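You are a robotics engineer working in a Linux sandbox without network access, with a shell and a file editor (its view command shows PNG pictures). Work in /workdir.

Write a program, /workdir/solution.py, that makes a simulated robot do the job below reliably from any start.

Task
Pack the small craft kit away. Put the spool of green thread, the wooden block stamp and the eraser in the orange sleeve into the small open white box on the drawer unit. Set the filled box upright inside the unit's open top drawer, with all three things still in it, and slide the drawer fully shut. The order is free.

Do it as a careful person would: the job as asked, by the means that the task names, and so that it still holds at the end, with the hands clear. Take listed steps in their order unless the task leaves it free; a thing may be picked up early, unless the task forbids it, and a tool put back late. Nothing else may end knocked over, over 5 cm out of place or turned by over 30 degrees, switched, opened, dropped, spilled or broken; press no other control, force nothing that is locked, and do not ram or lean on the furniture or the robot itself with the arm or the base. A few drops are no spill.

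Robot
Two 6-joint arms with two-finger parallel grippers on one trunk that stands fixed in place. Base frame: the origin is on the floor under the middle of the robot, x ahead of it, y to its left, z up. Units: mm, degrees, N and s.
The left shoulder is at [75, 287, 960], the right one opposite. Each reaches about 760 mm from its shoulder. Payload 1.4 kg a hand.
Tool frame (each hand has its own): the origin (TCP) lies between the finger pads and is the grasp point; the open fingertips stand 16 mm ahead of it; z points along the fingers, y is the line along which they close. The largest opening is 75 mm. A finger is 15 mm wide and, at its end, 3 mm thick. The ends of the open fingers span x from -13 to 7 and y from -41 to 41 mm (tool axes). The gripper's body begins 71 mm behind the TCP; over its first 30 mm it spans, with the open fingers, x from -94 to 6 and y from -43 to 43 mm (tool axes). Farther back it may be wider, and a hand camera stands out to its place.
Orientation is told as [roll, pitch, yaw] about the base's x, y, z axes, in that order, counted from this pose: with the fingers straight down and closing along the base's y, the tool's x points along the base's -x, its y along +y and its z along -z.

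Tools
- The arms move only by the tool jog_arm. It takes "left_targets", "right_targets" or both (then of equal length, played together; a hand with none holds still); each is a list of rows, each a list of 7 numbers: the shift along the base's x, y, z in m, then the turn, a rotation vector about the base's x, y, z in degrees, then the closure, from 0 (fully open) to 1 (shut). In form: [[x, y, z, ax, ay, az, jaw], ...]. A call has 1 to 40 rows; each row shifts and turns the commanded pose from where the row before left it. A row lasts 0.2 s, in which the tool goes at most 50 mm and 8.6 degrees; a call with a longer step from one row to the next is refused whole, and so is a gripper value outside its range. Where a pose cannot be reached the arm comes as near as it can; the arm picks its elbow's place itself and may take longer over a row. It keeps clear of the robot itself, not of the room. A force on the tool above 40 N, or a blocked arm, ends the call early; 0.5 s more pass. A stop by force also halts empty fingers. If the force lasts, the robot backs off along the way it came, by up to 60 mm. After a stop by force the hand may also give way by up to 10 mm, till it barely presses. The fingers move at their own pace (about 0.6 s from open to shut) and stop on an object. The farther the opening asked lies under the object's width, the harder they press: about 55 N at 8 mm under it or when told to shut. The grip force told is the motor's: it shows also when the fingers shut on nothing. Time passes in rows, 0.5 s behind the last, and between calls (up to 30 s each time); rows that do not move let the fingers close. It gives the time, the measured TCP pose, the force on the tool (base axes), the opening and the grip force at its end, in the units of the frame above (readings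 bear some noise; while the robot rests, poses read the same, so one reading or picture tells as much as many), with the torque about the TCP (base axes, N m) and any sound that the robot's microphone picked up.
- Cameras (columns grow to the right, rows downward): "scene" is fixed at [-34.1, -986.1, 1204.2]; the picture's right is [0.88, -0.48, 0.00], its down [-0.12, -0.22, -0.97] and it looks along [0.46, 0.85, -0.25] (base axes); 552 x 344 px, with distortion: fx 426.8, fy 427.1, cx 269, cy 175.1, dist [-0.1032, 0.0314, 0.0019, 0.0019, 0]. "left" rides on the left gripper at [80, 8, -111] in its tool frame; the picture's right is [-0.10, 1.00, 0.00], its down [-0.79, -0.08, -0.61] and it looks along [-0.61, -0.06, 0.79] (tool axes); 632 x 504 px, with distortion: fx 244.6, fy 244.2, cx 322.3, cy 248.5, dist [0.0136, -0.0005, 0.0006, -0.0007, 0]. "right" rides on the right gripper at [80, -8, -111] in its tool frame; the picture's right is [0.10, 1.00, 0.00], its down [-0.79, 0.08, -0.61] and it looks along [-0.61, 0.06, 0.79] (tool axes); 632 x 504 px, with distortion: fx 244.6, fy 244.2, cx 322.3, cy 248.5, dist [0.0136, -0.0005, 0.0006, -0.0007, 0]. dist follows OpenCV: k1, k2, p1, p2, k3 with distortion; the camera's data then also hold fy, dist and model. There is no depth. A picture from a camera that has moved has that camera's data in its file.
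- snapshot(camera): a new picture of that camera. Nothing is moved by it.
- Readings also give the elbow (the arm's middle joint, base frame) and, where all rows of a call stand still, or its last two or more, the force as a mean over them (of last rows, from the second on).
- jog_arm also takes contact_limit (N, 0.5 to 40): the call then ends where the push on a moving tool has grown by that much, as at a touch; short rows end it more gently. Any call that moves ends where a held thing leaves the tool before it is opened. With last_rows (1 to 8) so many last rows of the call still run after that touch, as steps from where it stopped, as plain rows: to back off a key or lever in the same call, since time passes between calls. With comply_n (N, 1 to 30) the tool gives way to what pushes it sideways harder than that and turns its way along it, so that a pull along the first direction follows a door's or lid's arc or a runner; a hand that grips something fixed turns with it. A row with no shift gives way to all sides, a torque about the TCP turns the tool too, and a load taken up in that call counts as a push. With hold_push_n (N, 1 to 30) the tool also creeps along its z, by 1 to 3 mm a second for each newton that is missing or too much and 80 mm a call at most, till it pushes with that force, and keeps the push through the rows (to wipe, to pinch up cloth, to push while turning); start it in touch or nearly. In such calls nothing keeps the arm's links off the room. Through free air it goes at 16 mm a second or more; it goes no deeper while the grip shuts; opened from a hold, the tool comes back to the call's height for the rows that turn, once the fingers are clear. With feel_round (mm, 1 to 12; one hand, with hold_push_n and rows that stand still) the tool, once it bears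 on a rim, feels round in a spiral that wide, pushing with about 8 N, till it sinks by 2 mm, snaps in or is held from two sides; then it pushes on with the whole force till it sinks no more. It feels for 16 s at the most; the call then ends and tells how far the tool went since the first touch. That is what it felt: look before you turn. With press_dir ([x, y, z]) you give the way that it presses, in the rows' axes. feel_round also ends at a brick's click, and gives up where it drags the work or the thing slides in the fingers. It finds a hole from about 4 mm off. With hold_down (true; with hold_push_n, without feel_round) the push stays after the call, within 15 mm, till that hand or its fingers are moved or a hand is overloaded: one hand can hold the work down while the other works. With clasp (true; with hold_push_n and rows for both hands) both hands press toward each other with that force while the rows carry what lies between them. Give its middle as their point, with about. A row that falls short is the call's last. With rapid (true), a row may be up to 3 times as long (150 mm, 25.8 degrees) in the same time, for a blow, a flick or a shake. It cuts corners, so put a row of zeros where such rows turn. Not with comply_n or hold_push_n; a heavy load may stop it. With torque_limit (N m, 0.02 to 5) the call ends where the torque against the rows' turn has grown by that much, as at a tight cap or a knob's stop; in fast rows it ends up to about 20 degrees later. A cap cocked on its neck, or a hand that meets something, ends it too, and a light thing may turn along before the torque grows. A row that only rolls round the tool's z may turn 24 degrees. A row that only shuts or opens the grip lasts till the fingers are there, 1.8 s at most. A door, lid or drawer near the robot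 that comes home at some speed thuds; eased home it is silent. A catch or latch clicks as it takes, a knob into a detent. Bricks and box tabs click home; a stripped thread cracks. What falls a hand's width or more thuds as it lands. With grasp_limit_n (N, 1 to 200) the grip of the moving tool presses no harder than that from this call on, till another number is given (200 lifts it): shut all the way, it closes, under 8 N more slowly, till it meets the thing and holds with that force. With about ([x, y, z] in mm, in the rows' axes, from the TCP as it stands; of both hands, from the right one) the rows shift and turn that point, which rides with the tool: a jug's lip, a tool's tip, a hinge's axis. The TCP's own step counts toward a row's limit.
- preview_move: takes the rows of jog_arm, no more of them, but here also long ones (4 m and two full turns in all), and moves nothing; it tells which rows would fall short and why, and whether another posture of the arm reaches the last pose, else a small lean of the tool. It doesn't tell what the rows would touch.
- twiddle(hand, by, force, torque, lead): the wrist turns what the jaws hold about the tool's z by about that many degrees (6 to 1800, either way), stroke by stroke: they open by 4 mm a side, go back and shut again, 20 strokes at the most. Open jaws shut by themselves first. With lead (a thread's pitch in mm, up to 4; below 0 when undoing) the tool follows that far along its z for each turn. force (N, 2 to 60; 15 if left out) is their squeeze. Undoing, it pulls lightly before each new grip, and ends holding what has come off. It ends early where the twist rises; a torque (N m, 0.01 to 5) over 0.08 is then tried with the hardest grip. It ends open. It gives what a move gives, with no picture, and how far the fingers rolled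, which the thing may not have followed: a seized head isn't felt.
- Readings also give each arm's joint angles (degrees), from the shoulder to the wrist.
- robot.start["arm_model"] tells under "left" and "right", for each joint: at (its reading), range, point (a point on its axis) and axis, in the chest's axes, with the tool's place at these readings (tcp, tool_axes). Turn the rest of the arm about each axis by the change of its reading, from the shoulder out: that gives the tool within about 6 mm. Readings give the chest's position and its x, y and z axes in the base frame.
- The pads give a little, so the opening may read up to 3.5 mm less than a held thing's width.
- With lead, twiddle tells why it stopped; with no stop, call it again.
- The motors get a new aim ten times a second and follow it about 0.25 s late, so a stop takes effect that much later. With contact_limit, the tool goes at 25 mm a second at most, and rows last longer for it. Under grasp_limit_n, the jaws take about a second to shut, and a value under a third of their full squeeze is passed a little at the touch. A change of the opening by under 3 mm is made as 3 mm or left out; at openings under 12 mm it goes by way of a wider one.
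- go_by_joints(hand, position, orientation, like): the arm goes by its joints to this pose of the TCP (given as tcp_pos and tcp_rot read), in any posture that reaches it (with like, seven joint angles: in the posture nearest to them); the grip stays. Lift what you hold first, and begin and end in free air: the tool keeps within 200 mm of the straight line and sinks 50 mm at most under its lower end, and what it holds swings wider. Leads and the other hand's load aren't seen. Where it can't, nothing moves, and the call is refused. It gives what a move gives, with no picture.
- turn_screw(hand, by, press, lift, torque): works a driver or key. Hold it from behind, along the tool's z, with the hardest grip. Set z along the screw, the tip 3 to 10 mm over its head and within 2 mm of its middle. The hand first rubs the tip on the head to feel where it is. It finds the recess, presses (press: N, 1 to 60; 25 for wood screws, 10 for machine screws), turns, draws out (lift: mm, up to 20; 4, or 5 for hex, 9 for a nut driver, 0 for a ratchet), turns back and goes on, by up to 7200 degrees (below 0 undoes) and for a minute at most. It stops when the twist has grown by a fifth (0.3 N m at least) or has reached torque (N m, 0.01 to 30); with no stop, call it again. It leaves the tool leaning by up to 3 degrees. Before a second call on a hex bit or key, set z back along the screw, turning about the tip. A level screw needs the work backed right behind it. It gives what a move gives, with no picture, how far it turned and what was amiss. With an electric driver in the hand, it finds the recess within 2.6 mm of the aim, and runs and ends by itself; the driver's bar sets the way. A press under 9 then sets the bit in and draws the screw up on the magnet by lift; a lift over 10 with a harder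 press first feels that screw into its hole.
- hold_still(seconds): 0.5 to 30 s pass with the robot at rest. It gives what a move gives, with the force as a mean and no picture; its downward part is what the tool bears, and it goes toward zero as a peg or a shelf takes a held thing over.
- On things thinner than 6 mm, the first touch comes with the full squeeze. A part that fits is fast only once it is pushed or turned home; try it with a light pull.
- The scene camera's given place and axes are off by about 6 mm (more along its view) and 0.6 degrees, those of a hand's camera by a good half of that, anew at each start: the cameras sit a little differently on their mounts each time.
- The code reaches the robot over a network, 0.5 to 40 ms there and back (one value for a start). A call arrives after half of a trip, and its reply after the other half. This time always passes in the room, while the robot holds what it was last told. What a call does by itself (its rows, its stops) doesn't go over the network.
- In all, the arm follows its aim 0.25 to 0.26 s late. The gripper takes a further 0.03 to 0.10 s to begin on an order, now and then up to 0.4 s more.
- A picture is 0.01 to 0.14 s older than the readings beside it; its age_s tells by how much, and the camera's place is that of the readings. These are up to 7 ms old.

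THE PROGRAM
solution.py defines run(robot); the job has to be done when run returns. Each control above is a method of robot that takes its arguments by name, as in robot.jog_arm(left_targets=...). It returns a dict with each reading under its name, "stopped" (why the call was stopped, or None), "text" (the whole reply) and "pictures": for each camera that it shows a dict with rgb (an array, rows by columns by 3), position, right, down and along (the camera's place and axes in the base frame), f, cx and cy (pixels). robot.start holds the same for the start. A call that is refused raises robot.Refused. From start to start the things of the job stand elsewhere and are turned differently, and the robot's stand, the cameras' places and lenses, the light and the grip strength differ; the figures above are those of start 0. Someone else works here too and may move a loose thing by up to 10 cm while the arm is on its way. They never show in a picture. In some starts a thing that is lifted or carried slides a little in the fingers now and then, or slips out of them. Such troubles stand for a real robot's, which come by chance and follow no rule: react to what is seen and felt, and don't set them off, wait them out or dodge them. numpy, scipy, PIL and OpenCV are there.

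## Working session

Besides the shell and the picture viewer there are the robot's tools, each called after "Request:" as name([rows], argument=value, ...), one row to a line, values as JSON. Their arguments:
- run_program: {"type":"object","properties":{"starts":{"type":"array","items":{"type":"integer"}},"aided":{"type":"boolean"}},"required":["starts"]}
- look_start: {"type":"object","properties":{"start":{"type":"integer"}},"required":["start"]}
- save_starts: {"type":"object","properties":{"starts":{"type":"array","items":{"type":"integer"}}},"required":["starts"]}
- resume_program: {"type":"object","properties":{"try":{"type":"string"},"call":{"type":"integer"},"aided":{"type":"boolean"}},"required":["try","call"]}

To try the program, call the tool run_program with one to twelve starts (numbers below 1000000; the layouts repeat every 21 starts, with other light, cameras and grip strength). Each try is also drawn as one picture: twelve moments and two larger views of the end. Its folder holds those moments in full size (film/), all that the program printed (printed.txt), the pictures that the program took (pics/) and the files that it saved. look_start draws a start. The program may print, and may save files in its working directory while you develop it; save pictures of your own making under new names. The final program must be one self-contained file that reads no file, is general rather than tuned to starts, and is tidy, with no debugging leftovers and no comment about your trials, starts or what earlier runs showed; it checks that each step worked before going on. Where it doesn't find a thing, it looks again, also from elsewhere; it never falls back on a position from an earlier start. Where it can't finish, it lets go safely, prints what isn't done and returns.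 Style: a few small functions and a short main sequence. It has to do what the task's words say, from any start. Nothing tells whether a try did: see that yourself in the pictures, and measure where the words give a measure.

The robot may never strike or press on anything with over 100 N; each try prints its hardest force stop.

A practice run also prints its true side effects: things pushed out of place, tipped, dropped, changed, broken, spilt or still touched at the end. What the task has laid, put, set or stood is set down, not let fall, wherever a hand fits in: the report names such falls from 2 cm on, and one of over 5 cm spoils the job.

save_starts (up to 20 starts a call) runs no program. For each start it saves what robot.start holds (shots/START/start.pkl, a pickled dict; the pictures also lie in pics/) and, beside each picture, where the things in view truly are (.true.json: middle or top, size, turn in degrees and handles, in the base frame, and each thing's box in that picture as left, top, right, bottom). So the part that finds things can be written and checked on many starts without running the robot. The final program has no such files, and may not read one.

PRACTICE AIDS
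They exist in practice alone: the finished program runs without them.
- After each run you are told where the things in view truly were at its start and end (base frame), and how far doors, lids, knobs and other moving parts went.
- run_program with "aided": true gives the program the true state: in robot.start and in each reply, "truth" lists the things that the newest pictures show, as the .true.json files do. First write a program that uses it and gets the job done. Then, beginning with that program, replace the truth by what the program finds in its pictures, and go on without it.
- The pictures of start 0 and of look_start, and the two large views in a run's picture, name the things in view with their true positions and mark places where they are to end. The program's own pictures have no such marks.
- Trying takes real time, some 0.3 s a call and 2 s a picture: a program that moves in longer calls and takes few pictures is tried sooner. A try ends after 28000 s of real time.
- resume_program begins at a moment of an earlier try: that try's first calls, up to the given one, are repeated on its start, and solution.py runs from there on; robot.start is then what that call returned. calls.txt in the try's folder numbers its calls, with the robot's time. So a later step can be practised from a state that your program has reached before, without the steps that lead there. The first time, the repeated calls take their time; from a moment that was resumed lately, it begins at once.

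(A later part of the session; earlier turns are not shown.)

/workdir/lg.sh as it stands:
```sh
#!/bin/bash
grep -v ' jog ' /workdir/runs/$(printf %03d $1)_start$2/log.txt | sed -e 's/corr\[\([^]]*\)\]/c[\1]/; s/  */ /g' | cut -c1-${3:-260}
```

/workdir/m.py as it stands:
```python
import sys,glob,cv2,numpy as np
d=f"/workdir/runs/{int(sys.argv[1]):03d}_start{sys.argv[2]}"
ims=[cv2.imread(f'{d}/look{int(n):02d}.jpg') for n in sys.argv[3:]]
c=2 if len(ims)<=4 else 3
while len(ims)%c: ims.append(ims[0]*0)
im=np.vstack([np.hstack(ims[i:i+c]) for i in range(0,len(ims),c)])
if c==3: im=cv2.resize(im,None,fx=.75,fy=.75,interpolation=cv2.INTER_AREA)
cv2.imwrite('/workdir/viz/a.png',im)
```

Request:
run_program(starts=[147,148,150,154,158,159,163,164,151,155,156,161], aided=true)

```text
start 147: the program ran to its end; ended at 338 s after 230 calls; force stops 0; side effects: none; picture: runs/019_start147/film.png
truly, at the start (base frame, mm): thread spool middle [699.0, -114.0, 801.0], turned -1.0 degrees; storage box middle [733.0, -1.0, 802.0], turned -165.0 degrees; wood block stamp middle [562.0, -57.0, 793.0], turned -13.0 degrees; eraser middle [708.0, 125.0, 786.0], turned -43.0 degrees; top craft drawer unit drawer inside top [491.0, -30.0, 649.0], turned -90.0 degrees; top craft drawer unit drawer middle [408.0, -30.0, 680.0], slid to 240.0 (shut 0.0, open 335.0); punch plunger middle [409.0, -380.0, 800.0], slid to -0.0 (shut 0.0, open 16.0); punch lever middle [441.0, -380.0, 808.0], turned to -9.0 degrees (shut -9.0, open 2.0); circle punch middle [441.0, -380.0, 784.0], turned -90.0 degrees; orange card strip middle [425.0, -590.0, 760.0], its own corners [[357.0, -619.0, 760.0], [497.0, -606.0, 760.0], [493.0, -562.0, 760.0], [353.0, -574.0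, 760.0]], 100% lying open; press crank middle [599.0, -535.0, 863.0], turned to 0.0 degrees (shut 0.0, open 360.0); brown kraft card middle [435.0, -715.0, 760.0], its own corners [[358.0, -764.0, 760.0], [506.0, -771.0, 760.0], [512.0, -667.0, 760.0], [364.0, -659.0, 760.0]], 100% lying open
truly, at the end (base frame, mm): thread spool middle [690.0, -94.0, 674.0], turned -50.0 degrees; storage box middle [659.0, -77.0, 671.0], turned 121.0 degrees; wood block stamp middle [647.0, -53.0, 666.0], turned -63.0 degrees; eraser middle [647.0, -60.0, 686.0], turned -74.0 degrees; top craft drawer unit drawer middle [648.0, -30.0, 680.0], slid to -0.0 (shut 0.0, open 335.0); punch plunger middle [409.0, -380.0, 800.0], slid to -0.0 (shut 0.0, open 16.0); punch lever middle [441.0, -380.0, 808.0], turned to -9.0 degrees (shut -9.0, open 2.0); circle punch middle [441.0, -380.0, 784.0], turned -90.0 degrees; press crank middle [599.0, -535.0, 863.0], turned to 0.0 degrees (shut 0.0, open 360.0); orange card strip middle [425.0, -590.0, 760.0], its own corners [[357.0, -619.0, 760.0], [497.0, -606.0, 760.0], [493.0, -562.0, 760.0], [353.0, -574.0, 760.0]], 100% lying open
truly, parts that move: top craft drawer unit drawer slides from 0 (shut) to 335 (open) mm: 240 at the start, -0 to 240 on the way, -0 at the end; punch plunger slides from 0 (shut) to 16 (open) mm: -0 at the start, -0 to -0 on the way, -0 at the end; punch lever turns from -9 (shut) to 2 (open) degrees: -9 at the start, -9 to -9 on the way, -9 at the end; press crank turns from 0 (shut) to 360 (open) degrees: 0 at the start, 0 to 0 on the way, 0 at the end; second craft drawer unit drawer slides from 0 (shut) to 335 (open) mm: 0 at the start, 0 to 0 on the way, 0 at the end; press roller turns from 0 (shut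) to 360 (open) degrees: 0 at the start, 0 to 0 on the way, 0 at the end; stapler arm turns from 0 (shut) to 9 (open) degrees: -0 at the start, -0 to -0 on the way, -0 at the end; third craft drawer unit drawer slides from 0 (shut) to 335 (open) mm: 0 at the start, 0 to 0 on the way, 0 at the end
The kit is packed away.

start 148: the program ran to its end; ended at 354 s after 268 calls; force stops 0; side effects: none; picture: runs/019_start148/film.png
truly, at the start (base frame, mm): thread spool middle [684.0, -128.0, 801.0], turned 43.0 degrees; storage box middle [708.0, 14.0, 802.0], turned -7.0 degrees; wood block stamp middle [612.0, -110.0, 793.0], turned 28.0 degrees; eraser middle [696.0, 168.0, 786.0], turned 136.0 degrees; top craft drawer unit drawer inside top [541.0, 20.0, 649.0], turned -90.0 degrees; top craft drawer unit drawer middle [458.0, 20.0, 680.0], slid to 240.0 (shut 0.0, open 335.0); punch plunger middle [459.0, -330.0, 800.0], slid to -0.0 (shut 0.0, open 16.0); punch lever middle [491.0, -330.0, 808.0], turned to -9.0 degrees (shut -9.0, open 2.0); circle punch middle [491.0, -330.0, 784.0], turned -90.0 degrees
truly, at the end (base frame, mm): thread spool middle [683.0, 15.0, 674.0], turned 143.0 degrees; storage box middle [710.0, 35.0, 671.0], turned 75.0 degrees; wood block stamp middle [717.0, 22.0, 666.0], turned 79.0 degrees; eraser middle [719.0, 66.0, 659.0], turned -179.0 degrees; top craft drawer unit drawer middle [698.0, 20.0, 680.0], slid to -0.0 (shut 0.0, open 335.0); punch plunger middle [459.0, -330.0, 800.0], slid to -0.0 (shut 0.0, open 16.0); punch lever middle [491.0, -330.0, 808.0], turned to -9.0 degrees (shut -9.0, open 2.0); circle punch middle [491.0, -330.0, 784.0], turned -90.0 degrees; orange card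 strip middle [475.0, -540.0, 760.0], its own corners [[407.0, -569.0, 760.0], [547.0, -556.0, 760.0], [543.0, -512.0, 760.0], [403.0, -524.0, 760.0]], 100% lying open
truly, parts that move: top craft drawer unit drawer slides from 0 (shut) to 335 (open) mm: 240 at the start, -0 to 240 on the way, -0 at the end; punch plunger slides from 0 (shut) to 16 (open) mm: -0 at the start, -0 to -0 on the way, -0 at the end; punch lever turns from -9 (shut) to 2 (open) degrees: -9 at the start, -9 to -9 on the way, -9 at the end; press crank turns from 0 (shut) to 360 (open) degrees: 0 at the start, 0 to 0 on the way, 0 at the end; second craft drawer unit drawer slides from 0 (shut) to 335 (open) mm: 0 at the start, 0 to 0 on the way, 0 at the end; third craft drawer unit drawer slides from 0 (shut) to 335 (open) mm: 0 at the start, 0 to 0 on the way, 0 at the end; press roller turns from 0 (shut) to 360 (open) degrees: 0 at the start, 0 to 0 on the way, 0 at the end; stapler arm turns from 0 (shut) to 9 (open) degrees: -0 at the start, -0 to -0 on the way, -0 at the end
The kit is packed away.

start 150: the program ran to its end; ended at 390 s after 240 calls; force stops 0; side effects: none; picture: runs/019_start150/film.png
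truly, at the start (base frame, mm): thread spool middle [804.0, -103.0, 801.0], turned 154.0 degrees; storage box middle [604.0, -7.0, 802.0], turned -81.0 degrees; wood block stamp middle [735.0, -127.0, 793.0], turned -156.0 degrees; eraser middle [667.0, 144.0, 786.0], turned -57.0 degrees; top craft drawer unit drawer inside top [491.0, 20.0, 649.0], turned -90.0 degrees; top craft drawer unit drawer middle [408.0, 20.0, 680.0], slid to 240.0 (shut 0.0, open 335.0); punch plunger middle [409.0, -330.0, 800.0], slid to -0.0 (shut 0.0, open 16.0); punch lever middle [441.0, -330.0, 808.0], turned to -9.0 degrees (shut -9.0, open 2.0); circle punch middle [441.0, -330.0, 784.0], turned -90.0 degrees
truly, at the end (base frame, mm): top craft drawer unit drawer middle [648.0, 20.0, 680.0], slid to -0.0 (shut 0.0, open 335.0); punch plunger middle [409.0, -330.0, 800.0], slid to -0.0 (shut 0.0, open 16.0); punch lever middle [441.0, -330.0, 808.0], turned to -9.0 degrees (shut -9.0, open 2.0); circle punch middle [441.0, -330.0, 784.0], turned -90.0 degrees; orange card strip middle [425.0, -540.0, 760.0], its own corners [[357.0, -569.0, 760.0], [497.0, -556.0, 760.0], [493.0, -511.0, 760.0], [353.0, -524.0, 760.0]], 100% lying open; press crank middle [599.0, -485.0, 863.0], turned to 0.0 degrees (shut 0.0, open 360.0)
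truly, parts that move: top craft drawer unit drawer slides from 0 (shut) to 335 (open) mm: 240 at the start, -0 to 240 on the way, -0 at the end; punch plunger slides from 0 (shut) to 16 (open) mm: -0 at the start, -0 to -0 on the way, -0 at the end; punch lever turns from -9 (shut) to 2 (open) degrees: -9 at the start, -9 to -9 on the way, -9 at the end; press crank turns from 0 (shut) to 360 (open) degrees: 0 at the start, 0 to 0 on the way, 0 at the end; second craft drawer unit drawer slides from 0 (shut) to 335 (open) mm: 0 at the start, 0 to 0 on the way, 0 at the end; stapler arm turns from 0 (shut) to 9 (open) degrees: -0 at the start, -0 to -0 on the way, -0 at the end; press roller turns from 0 (shut) to 360 (open) degrees: 0 at the start, 0 to 0 on the way, 0 at the end; third craft drawer unit drawer slides from 0 (shut) to 335 (open) mm: 0 at the start, 0 to 0 on the way, 0 at the end
The kit is packed away.

start 154: the program ran to its end; ended at 484 s after 329 calls; force stops 0; side effects: none; picture: runs/019_start154/film.png
truly, at the start (base frame, mm): thread spool middle [734.0, -218.0, 801.0], turned -173.0 degrees; storage box middle [707.0, -48.0, 802.0], turned -6.0 degrees; wood block stamp middle [734.0, -148.0, 793.0], turned 160.0 degrees; eraser middle [683.0, 158.0, 786.0], turned -176.0 degrees; top craft drawer unit drawer inside top [591.0, -30.0, 649.0], turned -90.0 degrees; top craft drawer unit drawer middle [508.0, -30.0, 680.0], slid to 240.0 (shut 0.0, open 335.0); punch plunger middle [509.0, -380.0, 800.0], slid to -0.0 (shut 0.0, open 16.0); punch lever middle [541.0, -380.0, 808.0], turned to -9.0 degrees (shut -9.0, open 2.0); circle punch middle [541.0, -380.0, 784.0], turned -90.0 degrees
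truly, at the end (base frame, mm): storage box middle [776.0, 0.0, 671.0], turned 93.0 degrees; wood block stamp middle [770.0, 5.0, 666.0], turned -73.0 degrees; eraser middle [775.0, 2.0, 686.0], turned -99.0 degrees; top craft drawer unit drawer middle [748.0, -30.0, 680.0], slid to 0.0 (shut 0.0, open 335.0); punch plunger middle [509.0, -380.0, 800.0], slid to -0.0 (shut 0.0, open 16.0); punch lever middle [541.0, -380.0, 808.0], turned to -9.0 degrees (shut -9.0, open 2.0); circle punch middle [541.0, -380.0, 784.0], turned -90.0 degrees
truly, parts that move: top craft drawer unit drawer slides from 0 (shut) to 335 (open) mm: 240 at the start, -0 to 240 on the way, 0 at the end; punch plunger slides from 0 (shut) to 16 (open) mm: -0 at the start, -0 to -0 on the way, -0 at the end; punch lever turns from -9 (shut) to 2 (open) degrees: -9 at the start, -9 to -9 on the way, -9 at the end; second craft drawer unit drawer slides from 0 (shut) to 335 (open) mm: 0 at the start, 0 to 0 on the way, 0 at the end; press crank turns from 0 (shut) to 360 (open) degrees: 0 at the start, 0 to 0 on the way, 0 at the end; press roller turns from 0 (shut) to 360 (open) degrees: 0 at the start, 0 to 0 on the way, 0 at the end; stapler arm turns from 0 (shut) to 9 (open) degrees: -0 at the start, -0 to -0 on the way, -0 at the end; embossing folder cover turns from 0 (shut) to 99 (open) degrees: -0 at the start, -0 to -0 on the way, -0 at the end
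Starting afresh: the eraser lies elsewhere now
The kit is packed away.

start 158: the program ran to its end; ended at 504 s after 340 calls; force stops 0; side effects: none; picture: runs/019_start158/film.png
truly, at the start (base frame, mm): thread spool middle [733.0, -34.0, 801.0], turned 111.0 degrees; storage box middle [609.0, -72.0, 802.0], turned 108.0 degrees; wood block stamp middle [641.0, -193.0, 793.0], turned -6.0 degrees; eraser middle [689.0, 88.0, 786.0], turned -5.0 degrees; top craft drawer unit drawer inside top [491.0, -30.0, 649.0], turned -90.0 degrees; top craft drawer unit drawer middle [408.0, -30.0, 680.0], slid to 240.0 (shut 0.0, open 335.0); punch plunger middle [409.0, -380.0, 800.0], slid to -0.0 (shut 0.0, open 16.0); punch lever middle [441.0, -380.0, 808.0], turned to -9.0 degrees (shut -9.0, open 2.0); circle punch middle [441.0, -380.0, 784.0], turned -90.0 degrees
truly, at the end (base frame, mm): thread spool middle [679.0, -83.0, 674.0], turned 71.0 degrees; storage box middle [659.0, -55.0, 671.0], turned 136.0 degrees; wood block stamp middle [646.0, -41.0, 666.0], turned -45.0 degrees; eraser middle [645.0, -40.0, 686.0], turned -43.0 degrees; top craft drawer unit drawer middle [648.0, -30.0, 680.0], slid to -0.0 (shut 0.0, open 335.0); punch plunger middle [409.0, -380.0, 800.0], slid to -0.0 (shut 0.0, open 16.0); punch lever middle [441.0, -380.0, 808.0], turned to -9.0 degrees (shut -9.0, open 2.0); circle punch middle [441.0, -380.0, 784.0], turned -90.0 degrees; orange card strip middle [425.0, -590.0, 760.0], its own corners [[357.0, -619.0, 760.0], [497.0, -606.0, 760.0], [493.0, -562.0, 760.0], [353.0, -574.0, 760.0]], 100% lying open; press crank middle [599.0, -535.0, 863.0], turned to 0.0 degrees (shut 0.0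, open 360.0)
truly, parts that move: top craft drawer unit drawer slides from 0 (shut) to 335 (open) mm: 240 at the start, -0 to 240 on the way, -0 at the end; punch plunger slides from 0 (shut) to 16 (open) mm: -0 at the start, -0 to -0 on the way, -0 at the end; punch lever turns from -9 (shut) to 2 (open) degrees: -9 at the start, -9 to -9 on the way, -9 at the end; second craft drawer unit drawer slides from 0 (shut) to 335 (open) mm: 0 at the start, 0 to 0 on the way, 0 at the end; third craft drawer unit drawer slides from 0 (shut) to 335 (open) mm: 0 at the start, 0 to 0 on the way, 0 at the end; press crank turns from 0 (shut) to 360 (open) degrees: 0 at the start, 0 to 0 on the way, 0 at the end; press roller turns from 0 (shut) to 360 (open) degrees: 0 at the start, 0 to 0 on the way, 0 at the end; stapler arm turns from 0 (shut) to 9 (open) degrees: -0 at the start, -0 to -0 on the way, -0 at the end
Starting afresh: no room for the eraser
Starting afresh: no room for the eraser
The kit is packed away.

start 159: the program ran to its end; ended at 580 s after 389 calls; force stops 0; side effects: none; picture: runs/019_start159/film.png
truly, at the start (base frame, mm): thread spool middle [766.0, -74.0, 801.0], turned -90.0 degrees; storage box middle [785.0, 52.0, 802.0], turned -41.0 degrees; wood block stamp middle [606.0, -146.0, 793.0], turned -30.0 degrees; eraser middle [631.0, 60.0, 786.0], turned -119.0 degrees; top craft drawer unit drawer inside top [541.0, -30.0, 649.0], turned -90.0 degrees; top craft drawer unit drawer middle [458.0, -30.0, 680.0], slid to 240.0 (shut 0.0, open 335.0); punch plunger middle [459.0, -380.0, 800.0], slid to -0.0 (shut 0.0, open 16.0); punch lever middle [491.0, -380.0, 808.0], turned to -9.0 degrees (shut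 -9.0, open 2.0); circle punch middle [491.0, -380.0, 784.0], turned -90.0 degrees
truly, at the end (base frame, mm): thread spool middle [673.0, -36.0, 674.0], turned -125.0 degrees; storage box middle [688.0, -76.0, 671.0], turned -90.0 degrees; wood block stamp middle [698.0, -80.0, 666.0], turned -74.0 degrees; eraser middle [700.0, -81.0, 686.0], turned 106.0 degrees; top craft drawer unit drawer middle [698.0, -30.0, 680.0], slid to -0.0 (shut 0.0, open 335.0); punch plunger middle [459.0, -380.0, 800.0], slid to -0.0 (shut 0.0, open 16.0); punch lever middle [491.0, -380.0, 808.0], turned to -9.0 degrees (shut -9.0, open 2.0); circle punch middle [491.0, -380.0, 784.0], turned -90.0 degrees
truly, parts that move: top craft drawer unit drawer slides from 0 (shut) to 335 (open) mm: 240 at the start, -0 to 240 on the way, -0 at the end; punch plunger slides from 0 (shut) to 16 (open) mm: -0 at the start, -0 to -0 on the way, -0 at the end; punch lever turns from -9 (shut) to 2 (open) degrees: -9 at the start, -9 to -9 on the way, -9 at the end; press roller turns from 0 (shut) to 360 (open) degrees: 0 at the start, 0 to 0 on the way, 0 at the end; press crank turns from 0 (shut) to 360 (open) degrees: 0 at the start, 0 to 0 on the way, 0 at the end; second craft drawer unit drawer slides from 0 (shut) to 335 (open) mm: 0 at the start, 0 to 0 on the way, 0 at the end
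Starting afresh: the spool is not where it was
The kit is packed away.

start 163: the program ran to its end; ended at 473 s after 312 calls; force stops 0; side effects: none; picture: runs/019_start163/film.png
truly, at the start (base frame, mm): thread spool middle [733.0, -36.0, 801.0], turned -72.0 degrees; storage box middle [588.0, 46.0, 802.0], turned -91.0 degrees; wood block stamp middle [626.0, -112.0, 793.0], turned -71.0 degrees; eraser middle [684.0, 82.0, 786.0], turned -100.0 degrees; top craft drawer unit drawer inside top [491.0, 20.0, 649.0], turned -90.0 degrees; top craft drawer unit drawer middle [408.0, 20.0, 680.0], slid to 240.0 (shut 0.0, open 335.0); punch plunger middle [409.0, -330.0, 800.0], slid to -0.0 (shut 0.0, open 16.0); punch lever middle [441.0, -330.0, 808.0], turned to -9.0 degrees (shut -9.0, open 2.0); orange card strip middle [425.0, -540.0, 760.0], its own corners [[357.0, -569.0, 760.0], [497.0, -556.0, 760.0], [493.0, -512.0, 760.0], [353.0, -524.0, 760.0]], 100% lying open; circle punch middle [441.0, -330.0, 784.0], turned -90.0 degrees; press crank middle [599.0, -485.0, 863.0], turned to 0.0 degrees (shut 0.0, open 360.0); brown kraft card middle [435.0, -665.0, 760.0], its own corners [[358.0, -714.0, 760.0], [506.0, -721.0, 760.0], [512.0, -617.0, 760.0], [364.0, -609.0, 760.0]], 100% lying open
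truly, at the end (base frame, mm): top craft drawer unit drawer middle [648.0, 20.0, 680.0], slid to -0.0 (shut 0.0, open 335.0); punch plunger middle [409.0, -330.0, 800.0], slid to -0.0 (shut 0.0, open 16.0); punch lever middle [441.0, -330.0, 808.0], turned to -9.0 degrees (shut -9.0, open 2.0); circle punch middle [441.0, -330.0, 784.0], turned -90.0 degrees; orange card strip middle [425.0, -540.0, 760.0], its own corners [[357.0, -569.0, 760.0], [497.0, -556.0, 760.0], [493.0, -512.0, 760.0], [353.0, -524.0, 760.0]], 100% lying open; press crank middle [599.0, -485.0, 863.0], turned to 0.0 degrees (shut 0.0, open 360.0)
truly, parts that move: top craft drawer unit drawer slides from 0 (shut) to 335 (open) mm: 240 at the start, -0 to 240 on the way, -0 at the end; punch plunger slides from 0 (shut) to 16 (open) mm: -0 at the start, -0 to -0 on the way, -0 at the end; punch lever turns from -9 (shut) to 2 (open) degrees: -9 at the start, -9 to -9 on the way, -9 at the end; press crank turns from 0 (shut) to 360 (open) degrees: 0 at the start, 0 to 0 on the way, 0 at the end; stapler arm turns from 0 (shut) to 9 (open) degrees: -0 at the start, -0 to -0 on the way, -0 at the end; press roller turns from 0 (shut) to 360 (open) degrees: 0 at the start, 0 to 0 on the way, 0 at the end; third craft drawer unit drawer slides from 0 (shut) to 335 (open) mm: 0 at the start, 0 to 0 on the way, 0 at the end; fourth craft drawer unit drawer slides from 0 (shut) to 335 (open) mm: 0 at the start, 0 to 0 on the way, 0 at the end
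Not done: the spool was not seen in the box

start 164: the program ran to its end; ended at 402 s after 257 calls; force stops 0; side effects: none; picture: runs/019_start164/film.png
truly, at the start (base frame, mm): thread spool middle [724.0, -106.0, 801.0], turned 164.0 degrees; storage box middle [546.0, 56.0, 802.0], turned 149.0 degrees; wood block stamp middle [575.0, -199.0, 793.0], turned 86.0 degrees; eraser middle [664.0, 43.0, 786.0], turned 70.0 degrees; top craft drawer unit drawer inside top [441.0, -30.0, 649.0], turned -90.0 degrees; top craft drawer unit drawer middle [358.0, -30.0, 680.0], slid to 240.0 (shut 0.0, open 335.0); punch plunger middle [359.0, -380.0, 800.0], slid to -0.0 (shut 0.0, open 16.0); punch lever middle [391.0, -380.0, 808.0], turned to -9.0 degrees (shut -9.0, open 2.0); circle punch middle [391.0, -380.0, 784.0], turned -90.0 degrees
truly, at the end (base frame, mm): thread spool middle [577.0, -2.0, 674.0], turned -150.0 degrees; storage box middle [586.0, -29.0, 671.0], turned -90.0 degrees; wood block stamp middle [576.0, -62.0, 666.0], turned -92.0 degrees; eraser middle [571.0, -49.0, 686.0], turned 88.0 degrees; top craft drawer unit drawer middle [598.0, -30.0, 680.0], slid to 0.0 (shut 0.0, open 335.0); punch plunger middle [359.0, -380.0, 800.0], slid to -0.0 (shut 0.0, open 16.0); punch lever middle [391.0, -380.0, 808.0], turned to -9.0 degrees (shut -9.0, open 2.0); circle punch middle [391.0, -380.0, 784.0], turned -90.0 degrees; press crank middle [549.0, -535.0, 863.0], turned to 0.0 degrees (shut 0.0, open 360.0); orange card strip middle [375.0, -590.0, 760.0], its own corners [[307.0, -619.0, 760.0], [447.0, -606.0, 760.0], [443.0, -562.0, 760.0], [303.0, -574.0, 760.0]], 100% lying open
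truly, parts that move: top craft drawer unit drawer slides from 0 (shut) to 335 (open) mm: 240 at the start, -0 to 240 on the way, 0 at the end; punch plunger slides from 0 (shut) to 16 (open) mm: -0 at the start, -0 to -0 on the way, -0 at the end; punch lever turns from -9 (shut) to 2 (open) degrees: -9 at the start, -9 to -9 on the way, -9 at the end; press crank turns from 0 (shut) to 360 (open) degrees: 0 at the start, 0 to 0 on the way, 0 at the end; second craft drawer unit drawer slides from 0 (shut) to 335 (open) mm: 0 at the start, 0 to 0 on the way, 0 at the end; press roller turns from 0 (shut) to 360 (open) degrees: 0 at the start, 0 to 0 on the way, 0 at the end; stapler arm turns from 0 (shut) to 9 (open) degrees: -0 at the start, -0 to -0 on the way, -0 at the end
Starting afresh: the box is not where it was
The kit is packed away.

start 151: the program ran to its end; ended at 338 s after 232 calls; force stops 0; side effects: none; picture: runs/019_start151/film.png
truly, at the start (base frame, mm): thread spool middle [709.0, -176.0, 801.0], turned 94.0 degrees; storage box middle [678.0, -19.0, 802.0], turned -137.0 degrees; wood block stamp middle [616.0, -177.0, 793.0], turned 100.0 degrees; eraser middle [730.0, 96.0, 786.0], turned 169.0 degrees; top craft drawer unit drawer inside top [541.0, -30.0, 649.0], turned -90.0 degrees; top craft drawer unit drawer middle [458.0, -30.0, 680.0], slid to 240.0 (shut 0.0, open 335.0); punch plunger middle [459.0, -380.0, 800.0], slid to -0.0 (shut 0.0, open 16.0); punch lever middle [491.0, -380.0, 808.0], turned to -9.0 degrees (shut -9.0, open 2.0); circle punch middle [491.0, -380.0, 784.0], turned -90.0 degrees; orange card strip middle [475.0, -590.0, 760.0], its own corners [[407.0, -619.0, 760.0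], [547.0, -606.0, 760.0], [543.0, -562.0, 760.0], [403.0, -574.0, 760.0]], 100% lying open; brown kraft card middle [485.0, -715.0, 760.0], its own corners [[408.0, -764.0, 760.0], [556.0, -771.0, 760.0], [562.0, -667.0, 760.0], [414.0, -659.0, 760.0]], 100% lying open; press crank middle [649.0, -535.0, 863.0], turned to 0.0 degrees (shut 0.0, open 360.0)
truly, at the end (base frame, mm): thread spool middle [689.0, 46.0, 674.0], turned -151.0 degrees; storage box middle [697.0, 13.0, 671.0], turned -90.0 degrees; wood block stamp middle [695.0, -12.0, 666.0], turned -91.0 degrees; eraser middle [697.0, -6.0, 686.0], turned -86.0 degrees; top craft drawer unit drawer middle [698.0, -30.0, 680.0], slid to -0.0 (shut 0.0, open 335.0); punch plunger middle [459.0, -380.0, 800.0], slid to -0.0 (shut 0.0, open 16.0); punch lever middle [491.0, -380.0, 808.0], turned to -9.0 degrees (shut -9.0, open 2.0); circle punch middle [491.0, -380.0, 784.0], turned -90.0 degrees
truly, parts that move: top craft drawer unit drawer slides from 0 (shut) to 335 (open) mm: 240 at the start, -0 to 240 on the way, -0 at the end; punch plunger slides from 0 (shut) to 16 (open) mm: -0 at the start, -0 to -0 on the way, -0 at the end; punch lever turns from -9 (shut) to 2 (open) degrees: -9 at the start, -9 to -9 on the way, -9 at the end; press crank turns from 0 (shut) to 360 (open) degrees: 0 at the start, 0 to 0 on the way, 0 at the end; second craft drawer unit drawer slides from 0 (shut) to 335 (open) mm: 0 at the start, 0 to 0 on the way, 0 at the end; third craft drawer unit drawer slides from 0 (shut) to 335 (open) mm: 0 at the start, 0 to 0 on the way, 0 at the end; press roller turns from 0 (shut) to 360 (open) degrees: 0 at the start, 0 to 0 on the way, 0 at the end; stapler arm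 turns from 0 (shut) to 9 (open) degrees: -0 at the start, -0 to -0 on the way, -0 at the end
The kit is packed away.

start 155: the program ran to its end; ended at 251 s after 164 calls; force stops 0; side effects: none; picture: runs/019_start155/film.png
truly, at the start (base frame, mm): thread spool middle [731.0, -181.0, 801.0], turned 126.0 degrees; storage box middle [637.0, -27.0, 802.0], turned -163.0 degrees; wood block stamp middle [500.0, -44.0, 793.0], turned 89.0 degrees; eraser middle [552.0, 132.0, 786.0], turned -132.0 degrees; top craft drawer unit drawer inside top [441.0, -30.0, 649.0], turned -90.0 degrees; top craft drawer unit drawer middle [358.0, -30.0, 680.0], slid to 240.0 (shut 0.0, open 335.0); punch plunger middle [359.0, -380.0, 800.0], slid to -0.0 (shut 0.0, open 16.0); punch lever middle [391.0, -380.0, 808.0], turned to -9.0 degrees (shut -9.0, open 2.0); circle punch middle [391.0, -380.0, 784.0], turned -90.0 degrees; orange card strip middle [375.0, -590.0, 760.0], its own corners [[307.0, -619.0, 760.0], [447.0, -606.0, 760.0], [443.0, -562.0, 760.0], [303.0, -574.0, 760.0]], 100% lying open; press crank middle [549.0, -535.0, 863.0], turned to 0.0 degrees (shut 0.0, open 360.0); brown kraft card middle [385.0, -715.0, 760.0], its own corners [[308.0, -764.0, 760.0], [456.0, -771.0, 760.0], [462.0, -667.0, 760.0], [314.0, -659.0, 760.0]], 100% lying open
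truly, at the end (base frame, mm): storage box middle [620.0, -3.0, 671.0], turned -92.0 degrees; wood block stamp middle [646.0, -30.0, 666.0], turned 82.0 degrees; eraser middle [631.0, -28.0, 686.0], turned -80.0 degrees; top craft drawer unit drawer middle [598.0, -30.0, 680.0], slid to -0.0 (shut 0.0, open 335.0); punch plunger middle [359.0, -380.0, 800.0], slid to -0.0 (shut 0.0, open 16.0); punch lever middle [391.0, -380.0, 808.0], turned to -9.0 degrees (shut -9.0, open 2.0); circle punch middle [391.0, -380.0, 784.0], turned -90.0 degrees; press crank middle [549.0, -535.0, 863.0], turned to 0.0 degrees (shut 0.0, open 360.0); orange card strip middle [375.0, -590.0, 760.0], its own corners [[307.0, -619.0, 760.0], [447.0, -606.0, 760.0], [443.0, -562.0, 760.0], [303.0, -574.0, 760.0]], 100% lying open
truly, parts that move: top craft drawer unit drawer slides from 0 (shut) to 335 (open) mm: 240 at the start, -0 to 240 on the way, -0 at the end; punch plunger slides from 0 (shut) to 16 (open) mm: -0 at the start, -0 to -0 on the way, -0 at the end; punch lever turns from -9 (shut) to 2 (open) degrees: -9 at the start, -9 to -9 on the way, -9 at the end; press crank turns from 0 (shut) to 360 (open) degrees: 0 at the start, 0 to 0 on the way, 0 at the end; second craft drawer unit drawer slides from 0 (shut) to 335 (open) mm: 0 at the start, 0 to 0 on the way, 0 at the end; third craft drawer unit drawer slides from 0 (shut) to 335 (open) mm: 0 at the start, 0 to 0 on the way, 0 at the end; stapler arm turns from 0 (shut) to 9 (open) degrees: -0 at the start, -0 to -0 on the way, -0 at the end; press roller turns from 0 (shut) to 360 (open) degrees: 0 at the start, 0 to 0 on the way, 0 at the end
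The kit is packed away.

start 156: the program ran to its end; ended at 313 s after 208 calls; force stops 0; side effects: none; picture: runs/019_start156/film.png
truly, at the start (base frame, mm): thread spool middle [674.0, -242.0, 801.0], turned -93.0 degrees; storage box middle [715.0, -45.0, 802.0], turned 158.0 degrees; wood block stamp middle [566.0, -253.0, 793.0], turned 32.0 degrees; eraser middle [618.0, 72.0, 786.0], turned 15.0 degrees; top craft drawer unit drawer inside top [491.0, -80.0, 649.0], turned -90.0 degrees; top craft drawer unit drawer middle [408.0, -80.0, 680.0], slid to 240.0 (shut 0.0, open 335.0); punch plunger middle [409.0, -430.0, 800.0], slid to -0.0 (shut 0.0, open 16.0); punch lever middle [441.0, -430.0, 808.0], turned to -9.0 degrees (shut -9.0, open 2.0); circle punch middle [441.0, -430.0, 784.0], turned -90.0 degrees
truly, at the end (base frame, mm): thread spool middle [685.0, -132.0, 674.0], turned -123.0 degrees; storage box middle [661.0, -114.0, 671.0], turned 136.0 degrees; wood block stamp middle [646.0, -96.0, 666.0], turned -45.0 degrees; eraser middle [649.0, -98.0, 686.0], turned -106.0 degrees; top craft drawer unit drawer middle [648.0, -80.0, 680.0], slid to -0.0 (shut 0.0, open 335.0); punch plunger middle [409.0, -430.0, 800.0], slid to -0.0 (shut 0.0, open 16.0); punch lever middle [441.0, -430.0, 808.0], turned to -9.0 degrees (shut -9.0, open 2.0); circle punch middle [441.0, -430.0, 784.0], turned -90.0 degrees
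truly, parts that move: top craft drawer unit drawer slides from 0 (shut) to 335 (open) mm: 240 at the start, 0 to 240 on the way, -0 at the end; punch plunger slides from 0 (shut) to 16 (open) mm: -0 at the start, -0 to -0 on the way, -0 at the end; punch lever turns from -9 (shut) to 2 (open) degrees: -9 at the start, -9 to -9 on the way, -9 at the end; second craft drawer unit drawer slides from 0 (shut) to 335 (open) mm: 0 at the start, 0 to 0 on the way, 0 at the end; third craft drawer unit drawer slides from 0 (shut) to 335 (open) mm: 0 at the start, 0 to 0 on the way, 0 at the end; press roller turns from 0 (shut) to 360 (open) degrees: 0 at the start, 0 to 0 on the way, 0 at the end; press crank turns from 0 (shut) to 360 (open) degrees: 0 at the start, 0 to 0 on the way, 0 at the end; stapler arm turns from 0 (shut) to 9 (open) degrees: -0 at the start, -0 to -0 on the way, -0 at the end
The kit is packed away.

start 161: the program ran to its end; ended at 272 s after 179 calls; force stops 0; side effects: none; picture: runs/019_start161/film.png
truly, at the start (base frame, mm): thread spool middle [683.0, 355.0, 801.0], turned -54.0 degrees; storage box middle [520.0, 324.0, 802.0], turned -20.0 degrees; wood block stamp middle [548.0, 165.0, 793.0], turned 85.0 degrees; eraser middle [475.0, 478.0, 786.0], turned -69.0 degrees; top craft drawer unit drawer inside top [404.0, 220.0, 649.0], turned -45.0 degrees; top craft drawer unit drawer middle [345.0, 161.0, 680.0], slid to 240.0 (shut 0.0, open 335.0); punch plunger middle [593.0, -86.0, 800.0], slid to -0.0 (shut 0.0, open 16.0); punch lever middle [616.0, -63.0, 808.0], turned to -9.0 degrees (shut -9.0, open 2.0); circle punch middle [616.0, -63.0, 784.0], turned -45.0 degrees; orange card strip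 middle [753.0, -223.0, 760.0], its own corners [[725.0, -291.0, 760.0], [815.0, -184.0, 760.0], [781.0, -155.0, 760.0], [691.0, -262.0, 760.0]], 100% lying open
truly, at the end (base frame, mm): thread spool middle [563.0, 318.0, 674.0], turned -103.0 degrees; storage box middle [524.0, 321.0, 671.0], turned -29.0 degrees; wood block stamp middle [498.0, 329.0, 666.0], turned 148.0 degrees; eraser middle [500.0, 328.0, 686.0], turned 167.0 degrees; top craft drawer unit drawer inside top [573.0, 390.0, 649.0], turned -45.0 degrees; top craft drawer unit drawer middle [515.0, 331.0, 680.0], slid to -0.0 (shut 0.0, open 335.0); punch plunger middle [593.0, -86.0, 800.0], slid to -0.0 (shut 0.0, open 16.0); punch lever middle [616.0, -63.0, 808.0], turned to -9.0 degrees (shut -9.0, open 2.0); circle punch middle [616.0, -63.0, 784.0], turned -45.0 degrees; orange card strip middle [753.0, -223.0, 760.0], its own corners [[725.0, -291.0, 760.0], [815.0, -184.0, 760.0], [781.0, -155.0, 760.0], [691.0, -262.0, 760.0]], 100% lying open
truly, parts that move: top craft drawer unit drawer slides from 0 (shut) to 335 (open) mm: 240 at the start, -0 to 240 on the way, -0 at the end; punch plunger slides from 0 (shut) to 16 (open) mm: -0 at the start, -0 to -0 on the way, -0 at the end; punch lever turns from -9 (shut) to 2 (open) degrees: -9 at the start, -9 to -9 on the way, -9 at the end; press crank turns from 0 (shut) to 360 (open) degrees: 0 at the start, 0 to 0 on the way, 0 at the end; second craft drawer unit drawer slides from 0 (shut) to 335 (open) mm: 0 at the start, 0 to 0 on the way, 0 at the end; press roller turns from 0 (shut) to 360 (open) degrees: 0 at the start, 0 to 0 on the way, 0 at the end; third craft drawer unit drawer slides from 0 (shut) to 335 (open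) mm: 0 at the start, 0 to 0 on the way, 0 at the end; stapler arm turns from 0 (shut) to 9 (open) degrees: -0 at the start, -0 to -0 on the way, -0 at the end
The kit is packed away.
```

```bash
cd /workdir; python sm.py 19
```

```text
019_start147 L3:era? 
  5|box>rer l t60 w3 g-6 c11 
  10|spo>box r t55 w28 g-1 c8 
  15|sta>box l t35 w32 g-1 c8 
  20|era>box l t55 w22 g-1 c7 
  26|box>wer l t40 w3 g-0 c11 !#226 heard: click <37|The kit is packed away.> [ 338| 507] 
019_start148 
  1|box>rer l t55 w3 g-2 c28 
  6|era>box l t55 w22 g-2 c10 
  11|sta>box r t50 w32 g-1 c8 
  18|box>rer r t50 w3 g-1 c27 L23:stae(-12,-10,-0 y-1) 
  23|spo>rer r t40 w28 g-0 c17 L24:stae(-14,-8,-0 y-1) L26:stae(-12,-6,-0 y-1) L28:stae(-15,-10,-0 y-1) 
  28|spo>box r t60 w28 g-3 c2 L31:stae(-14,-8,-0 y-0) L32:stae(-13,-9,-0 y-1) L34:stae(-13,-7,-0 y-2) L35:stae(-12,-9,-0 y-2) 
  35|box>wer r t55 w3 g-5 c9 !#264 heard: click <43|The kit is packed away.> [ 354| 582] 
019_start150 
  1|DRAG spool 
  5|DRAG spool 
  8|DRAG spool 
  11|era>box l t45 w22 g-4 c10 
  16|spo>box r t55 w28 g-5 c8 
  21|sta>box r t45 w32 g-4 c10 
  27|box>wer l t35 w3 g-1 c14 !#236 heard: click <38|The kit is packed away.> [ 390| 568] 
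019_start151 
  1|box>rer r t50 w3 g-1 c27 
  6|sta>box r t40 w32 g-6 c6 
  11|spo>box r t55 w28 g-1 c8 
  16|era>rer l t50 w22 g-3 c10 L17:corr[0.5, 14.4, -7.4] 
  22|era>box r t55 w22 g-1 c10 
  28|box>wer r t40 w3 g-1 c15 !#228 heard: click <36|The kit is packed away.> [ 338| 550] 
019_start154 
  3|box>rer r t60 w3 g-2 c28 
  8|sta>rer r t65 w32 g-4 c10 
  13|era>rer l t45 w22 g-0 c10 <14|Starting afresh: the eraser lies elsewhere now> 
  15|era>rer l t65 w22 g-6 c10 
  20|sta>box r t60 w32 g-2 c2 
  25|spo>rer r t60 w28 g-1 c22 L29:spoe(11,-0,-1 y0) 
  30|era>box l t65 w22 g-3 c6 
  35|box>rer r t60 w3 g-4 c10 L39:boxe(5,-2,15 y-1) 
  40|spo>box r t50 w28 g-1 c2 
  46|box>wer r t55 w3 g-10 c17 L49:boxe(2,9,15 y2) L50:boxe(2,6,15 y0) L51:stae(6,25,-0 y-2) !#326 heard: click <55|The kit is packed away.> [ 484| 775] 
019_start155 
  1|sta>box r t40 w32 g-0 c6 
  6|spo>box r t55 w28 g-1 c7 
  11|era>box r t50 w22 g-1 c8 L17:stae(29,9,-0 y6) 
  17|box>wer r t50 w3 g-1 c12 L23:spoe(-0,-1,11 y0) L24:spoe(-2,-5,11 y0),sta? L25:sta? L26:sta? L27:sta? L28:sta? !#160 heard: click <28|The kit is packed away.> [ 251| 393] 
019_start156 
  1|box>rer r t55 w3 g-4 c18 L5:boxe(4,1,12 y0) 
  6|spo>box r t40 w28 g-0 c12 
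  11|sta>box r t25 w32 g-2 c9 
  16|era>box l t40 w22 g-0 c9 
  23|box>wer r t40 w3 g-3 c13 !#204 heard: click <34|The kit is packed away.> [ 313| 495] 
019_start158 
  2|box>rer r t35 w3 g-0 c27 
  7|DRAG spool 
  11|sta>box r t30 w32 g0 c8 
  16|box>rer r t30 w3 g0 c27 
  21|spo>box r t50 w28 g-3 c7 
  26|era>box l t50 w22 g-1 c10 <29|Starting afresh: no room for the eraser> 
  31|era>box l t50 w22 g-4 c10 <33|Starting afresh: no room for the eraser> 
  35|box>rer r t40 w3 g-0 c27 
  40|era>box l t50 w22 g-7 c10 
  46|box>wer l t40 w3 g-0 c16 !#336 heard: click <57|The kit is packed away.> [ 504| 755] 
019_start159 L1:corr[-21.1, -7.9, -6.4] 
  1|DRAG box 
  4|sta>rer r t50 w32 g-1 c10 L5:corr[-18.6, -20.2, -9.8] L11:corr[-15.0, -12.7, -19.8] 
  11|DRAG spool L12:spo? <12|Starting afresh: the spool is not where it was> 
  14|era>rer r t60 w22 g-5 c10 L15:corr[13.5, 10.6, 0.4] 
  19|box>rer l t50 w3 g-8 c16 L23:boxe(10,2,1 y-0) 
  24|spo>rer r t55 w28 g-1 c10 
  29|sta>box l t50 w32 g-8 c6 
  34|era>box l t60 w22 g-1 c10 
  39|box>rer l t50 w3 g-2 c14 
  44|spo>box l t35 w28 g-1 c3 
  51|box>wer l t50 w3 g-2 c26 L58:corr[2.7, -9.4, 15.7] L60:boxe(11,-0,1 y0),spoe(12,1,-0 y0) !#385 heard: click <62|The kit is packed away.> [ 580| 852] 
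019_start161 L2:erae(-244,-302,-131 y-67) 
  2|DRAG eraser 
  2|box>rer l t25 w3 g0 c27 
  7|DRAG eraser 
  7|sta>box l t25 w32 g0 c9 
  13|spo>box l t45 w28 g-0 c10 
  18|era>box l t0 w22 g-2 c9 
  24|box>wer l t25 w3 g0 c10 !#175 heard: click <32|The kit is packed away.> [ 272| 451] 
019_start163 
  1|DRAG spool 
  5|sta>rer r t35 w54 g-4 c9 L7:spoe(18,9,0 y0) L8:spoe(15,9,0 y0) L9:spoe(15,10,0 y0) 
  10|spo>box r t50 w28 g-1 c12 
  15|box>rer r t50 w3 g-1 c10 
  20|era>rer l t50 w62 g-6 c10 
  25|sta>box r t50 w32 g-1 c9 
  30|era>box r t60 w22 g-1 c10 
  36|box>wer r t45 w3 g-0 c19 L42:stae(-1,-8,14 y2),spo? L43:spo? L44:stae(1,-6,14 y2),spo? L45:spo? L46:spo? L47:spo? L48:spo? L49:spo? L50:spo? L51:spo? L52:spo? L53:spo? L54:spo? L55:spo? !#308 heard: click <55|Not done: the spool was not seen in the box> [ 473| 718] 
019_start164 
  2|box>rer l t25 w3 g0 c27 L3:box? <3|Starting afresh: the box is not where it was> 
  5|box>rer l t30 w3 g0 c27 
  10|era>rer l t50 w62 g-6 c10 
  15|spo>box r t60 w28 g-8 c9 L16:corr[-4.7, 2.1, -14.9] 
  20|sta>box r t20 w32 g-2 c10 L24:stae(10,-3,2 y2) 
  25|era>box r t30 w22 g-4 c10 L26:stae(11,-2,-0 y-0) L28:stae(10,-2,-0 y-1) 
  31|box>wer r t25 w3 g0 c10 !#253 heard: click <42|The kit is packed away.> [ 402| 621] 
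```

```bash
cd /workdir && python m.py 19 163 36 38 40 41 42 44; ./lg.sh 19 163 330 | grep -E 'LOOK (36|38|39|40|41|42|43|44) |lower' | tail -12| sed -E 's/ c\[[^]]*\]//'; ./lg.sh 19 161 330 | grep -E 'LOOK (1|2|3|4|5|6|7|8) '| sed -E 's/ c\[[^]]*\]//' | sed -E 's/box.*era/ era/'
```

```text
[ 337| 552] lower to (-67,-3,-54 t43 h45) left [ 1.6 1.8 -1. 0.4 0.1 0.1]
[ 338| 554] lower to (-67,-3,-79 t43 h45) left [ 0.6 0.6 -0.1 -0. -0.1 -0. ]
[ 339| 559] LOOK 40 r (-68,-3,-79 t43 h45) box+[8 7 7](-112,44,-96 y134)e(1,-0,1 y-1) sta-(-92,43,-102 y39)e(11,-16,0 y2) era-(-93,45,-82 y40)e(51,-3,10 y-12) spo-(-147,78,-96 y45)e(-30,-9,-5 y0) dr-240
[ 342| 562] lower to (-66,-1,-91 t43 h46) left [-0.7 -1.7 -2.2 -0.1 0.2 -0.2]
[ 347| 567] LOOK 41 r (-57,8,90 t46 h47) box+[9 8 3](-112,48,-108 y136)e(-1,1,1 y-1) sta-(-93,48,-114 y42)e(9,-14,-0 y4) era-(-94,50,-95 y42)e(48,-0,7 y-10) spo-(-149,80,-106 y48)e(-33,-10,-3 y0) dr-240
[ 352| 577] LOOK 42 r (-119,42,77 t15 h46) box+[8 7 9](-111,48,-108 y136)e(0,1,1 y-1) sta+[6 8 8](-103,54,-100 y40 L90)e(-1,-8,14 y2) era+[7 9 9](-145,44,-95 y52)e(-3,-6,7 y0) spo-[4 1 10] dr-241
[ 360| 585] LOOK 43 r (17,-59,171 t40 h28) box-(-111,48,-108 y136)e(0,1,1 y-1) sta-(-103,54,-100 y40 L90)e(-1,-8,14 y2) era-(-145,44,-95 y52)e(-3,-6,7 y0) spo- dr-241
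[ 365| 593] LOOK 44 r (-118,40,79 t15 h46) box+[8 7 9](-111,48,-108 y136)e(-0,1,1 y-1) sta+[7 9 10](-101,56,-100 y40 L90)e(1,-6,14 y2) era+[7 9 10](-146,44,-95 y53)e(-4,-6,7 y1) spo-[4 1 10] dr-241
[ 422| 658] lower to (-261,1,-4 t8 h-80) left [ 0.8 1.7 -0.6 0.2 0.1 -0.1]
[ 423| 659] lower to (-261,1,-29 t8 h-80) left [ 0.1 -0.5 -0.9 0.2 0.2 0. ]
[ 452| 695] lower to (-121,6,-10 t50 h-60) left [ 2.2 -1.4 1.1 -0.4 -0.3 -0.1]
[ 453| 696] lower to (-121,6,-35 t50 h-60) left [ 0.3 -0.6 0.6 -0.1 0.1 0.3]
[ 9| 23] LOOK 1 l (-7,117,216 t40 h-38)  era-[6 9 10](-50,-183,-125 y177)e(-242,-315,-131 y-69) spo+[7 9 9](254,-101,22 y35)e(2,1,0 y0) dr-240
[ 18| 36] LOOK 2 l (-63,-173,77 t22 h-24)  era+[6 5 5](-51,-170,-125 y179)e(-244,-302,-131 y-67) spo-(254,-101,22 y35)e(2,1,0 y0) dr-240
[ 30| 56] LOOK 3 l (88,45,78 t25 h25)  era-(-51,-170,-125 y179)e(-244,-302,-131 y-67) spo+[7 9 10](253,-102,22 y35)e(1,-0,0 y0) dr-240
[ 35| 65] LOOK 4 l (87,51,35 t25 h25)  era-(-51,-170,-125 y179)e(-244,-302,-131 y-67) spo+[7 9 7](253,-101,22 y35)e(0,1,0 y0) dr-240
[ 46| 85] LOOK 5 l (39,147,106 t25 h61)  era-(-51,-170,-125 y179)e(-244,-302,-131 y-67) spo-(253,-101,22 y35)e(0,1,0 y0) dr-240
[ 51| 96] LOOK 6 l (34,145,47 t25 h61)  era-(-51,-170,-125 y179)e(-244,-302,-131 y-67) spo-(253,-101,22 y35)e(0,1,0 y0) dr-240
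[ 57| 105] LOOK 7 l (36,144,94 t25 h61)  era-(-51,-170,-125 y179)e(-244,-302,-131 y-67) spo-(253,-101,22 y35)e(0,1,0 y0) dr-240
[ 75| 133] LOOK 8 l (29,-129,78 t25 h-143)  era-(-51,-170,-125 y179)e(-244,-302,-131 y-67) spo-(253,-101,22 y35)e(0,1,0 y0) dr-240
```

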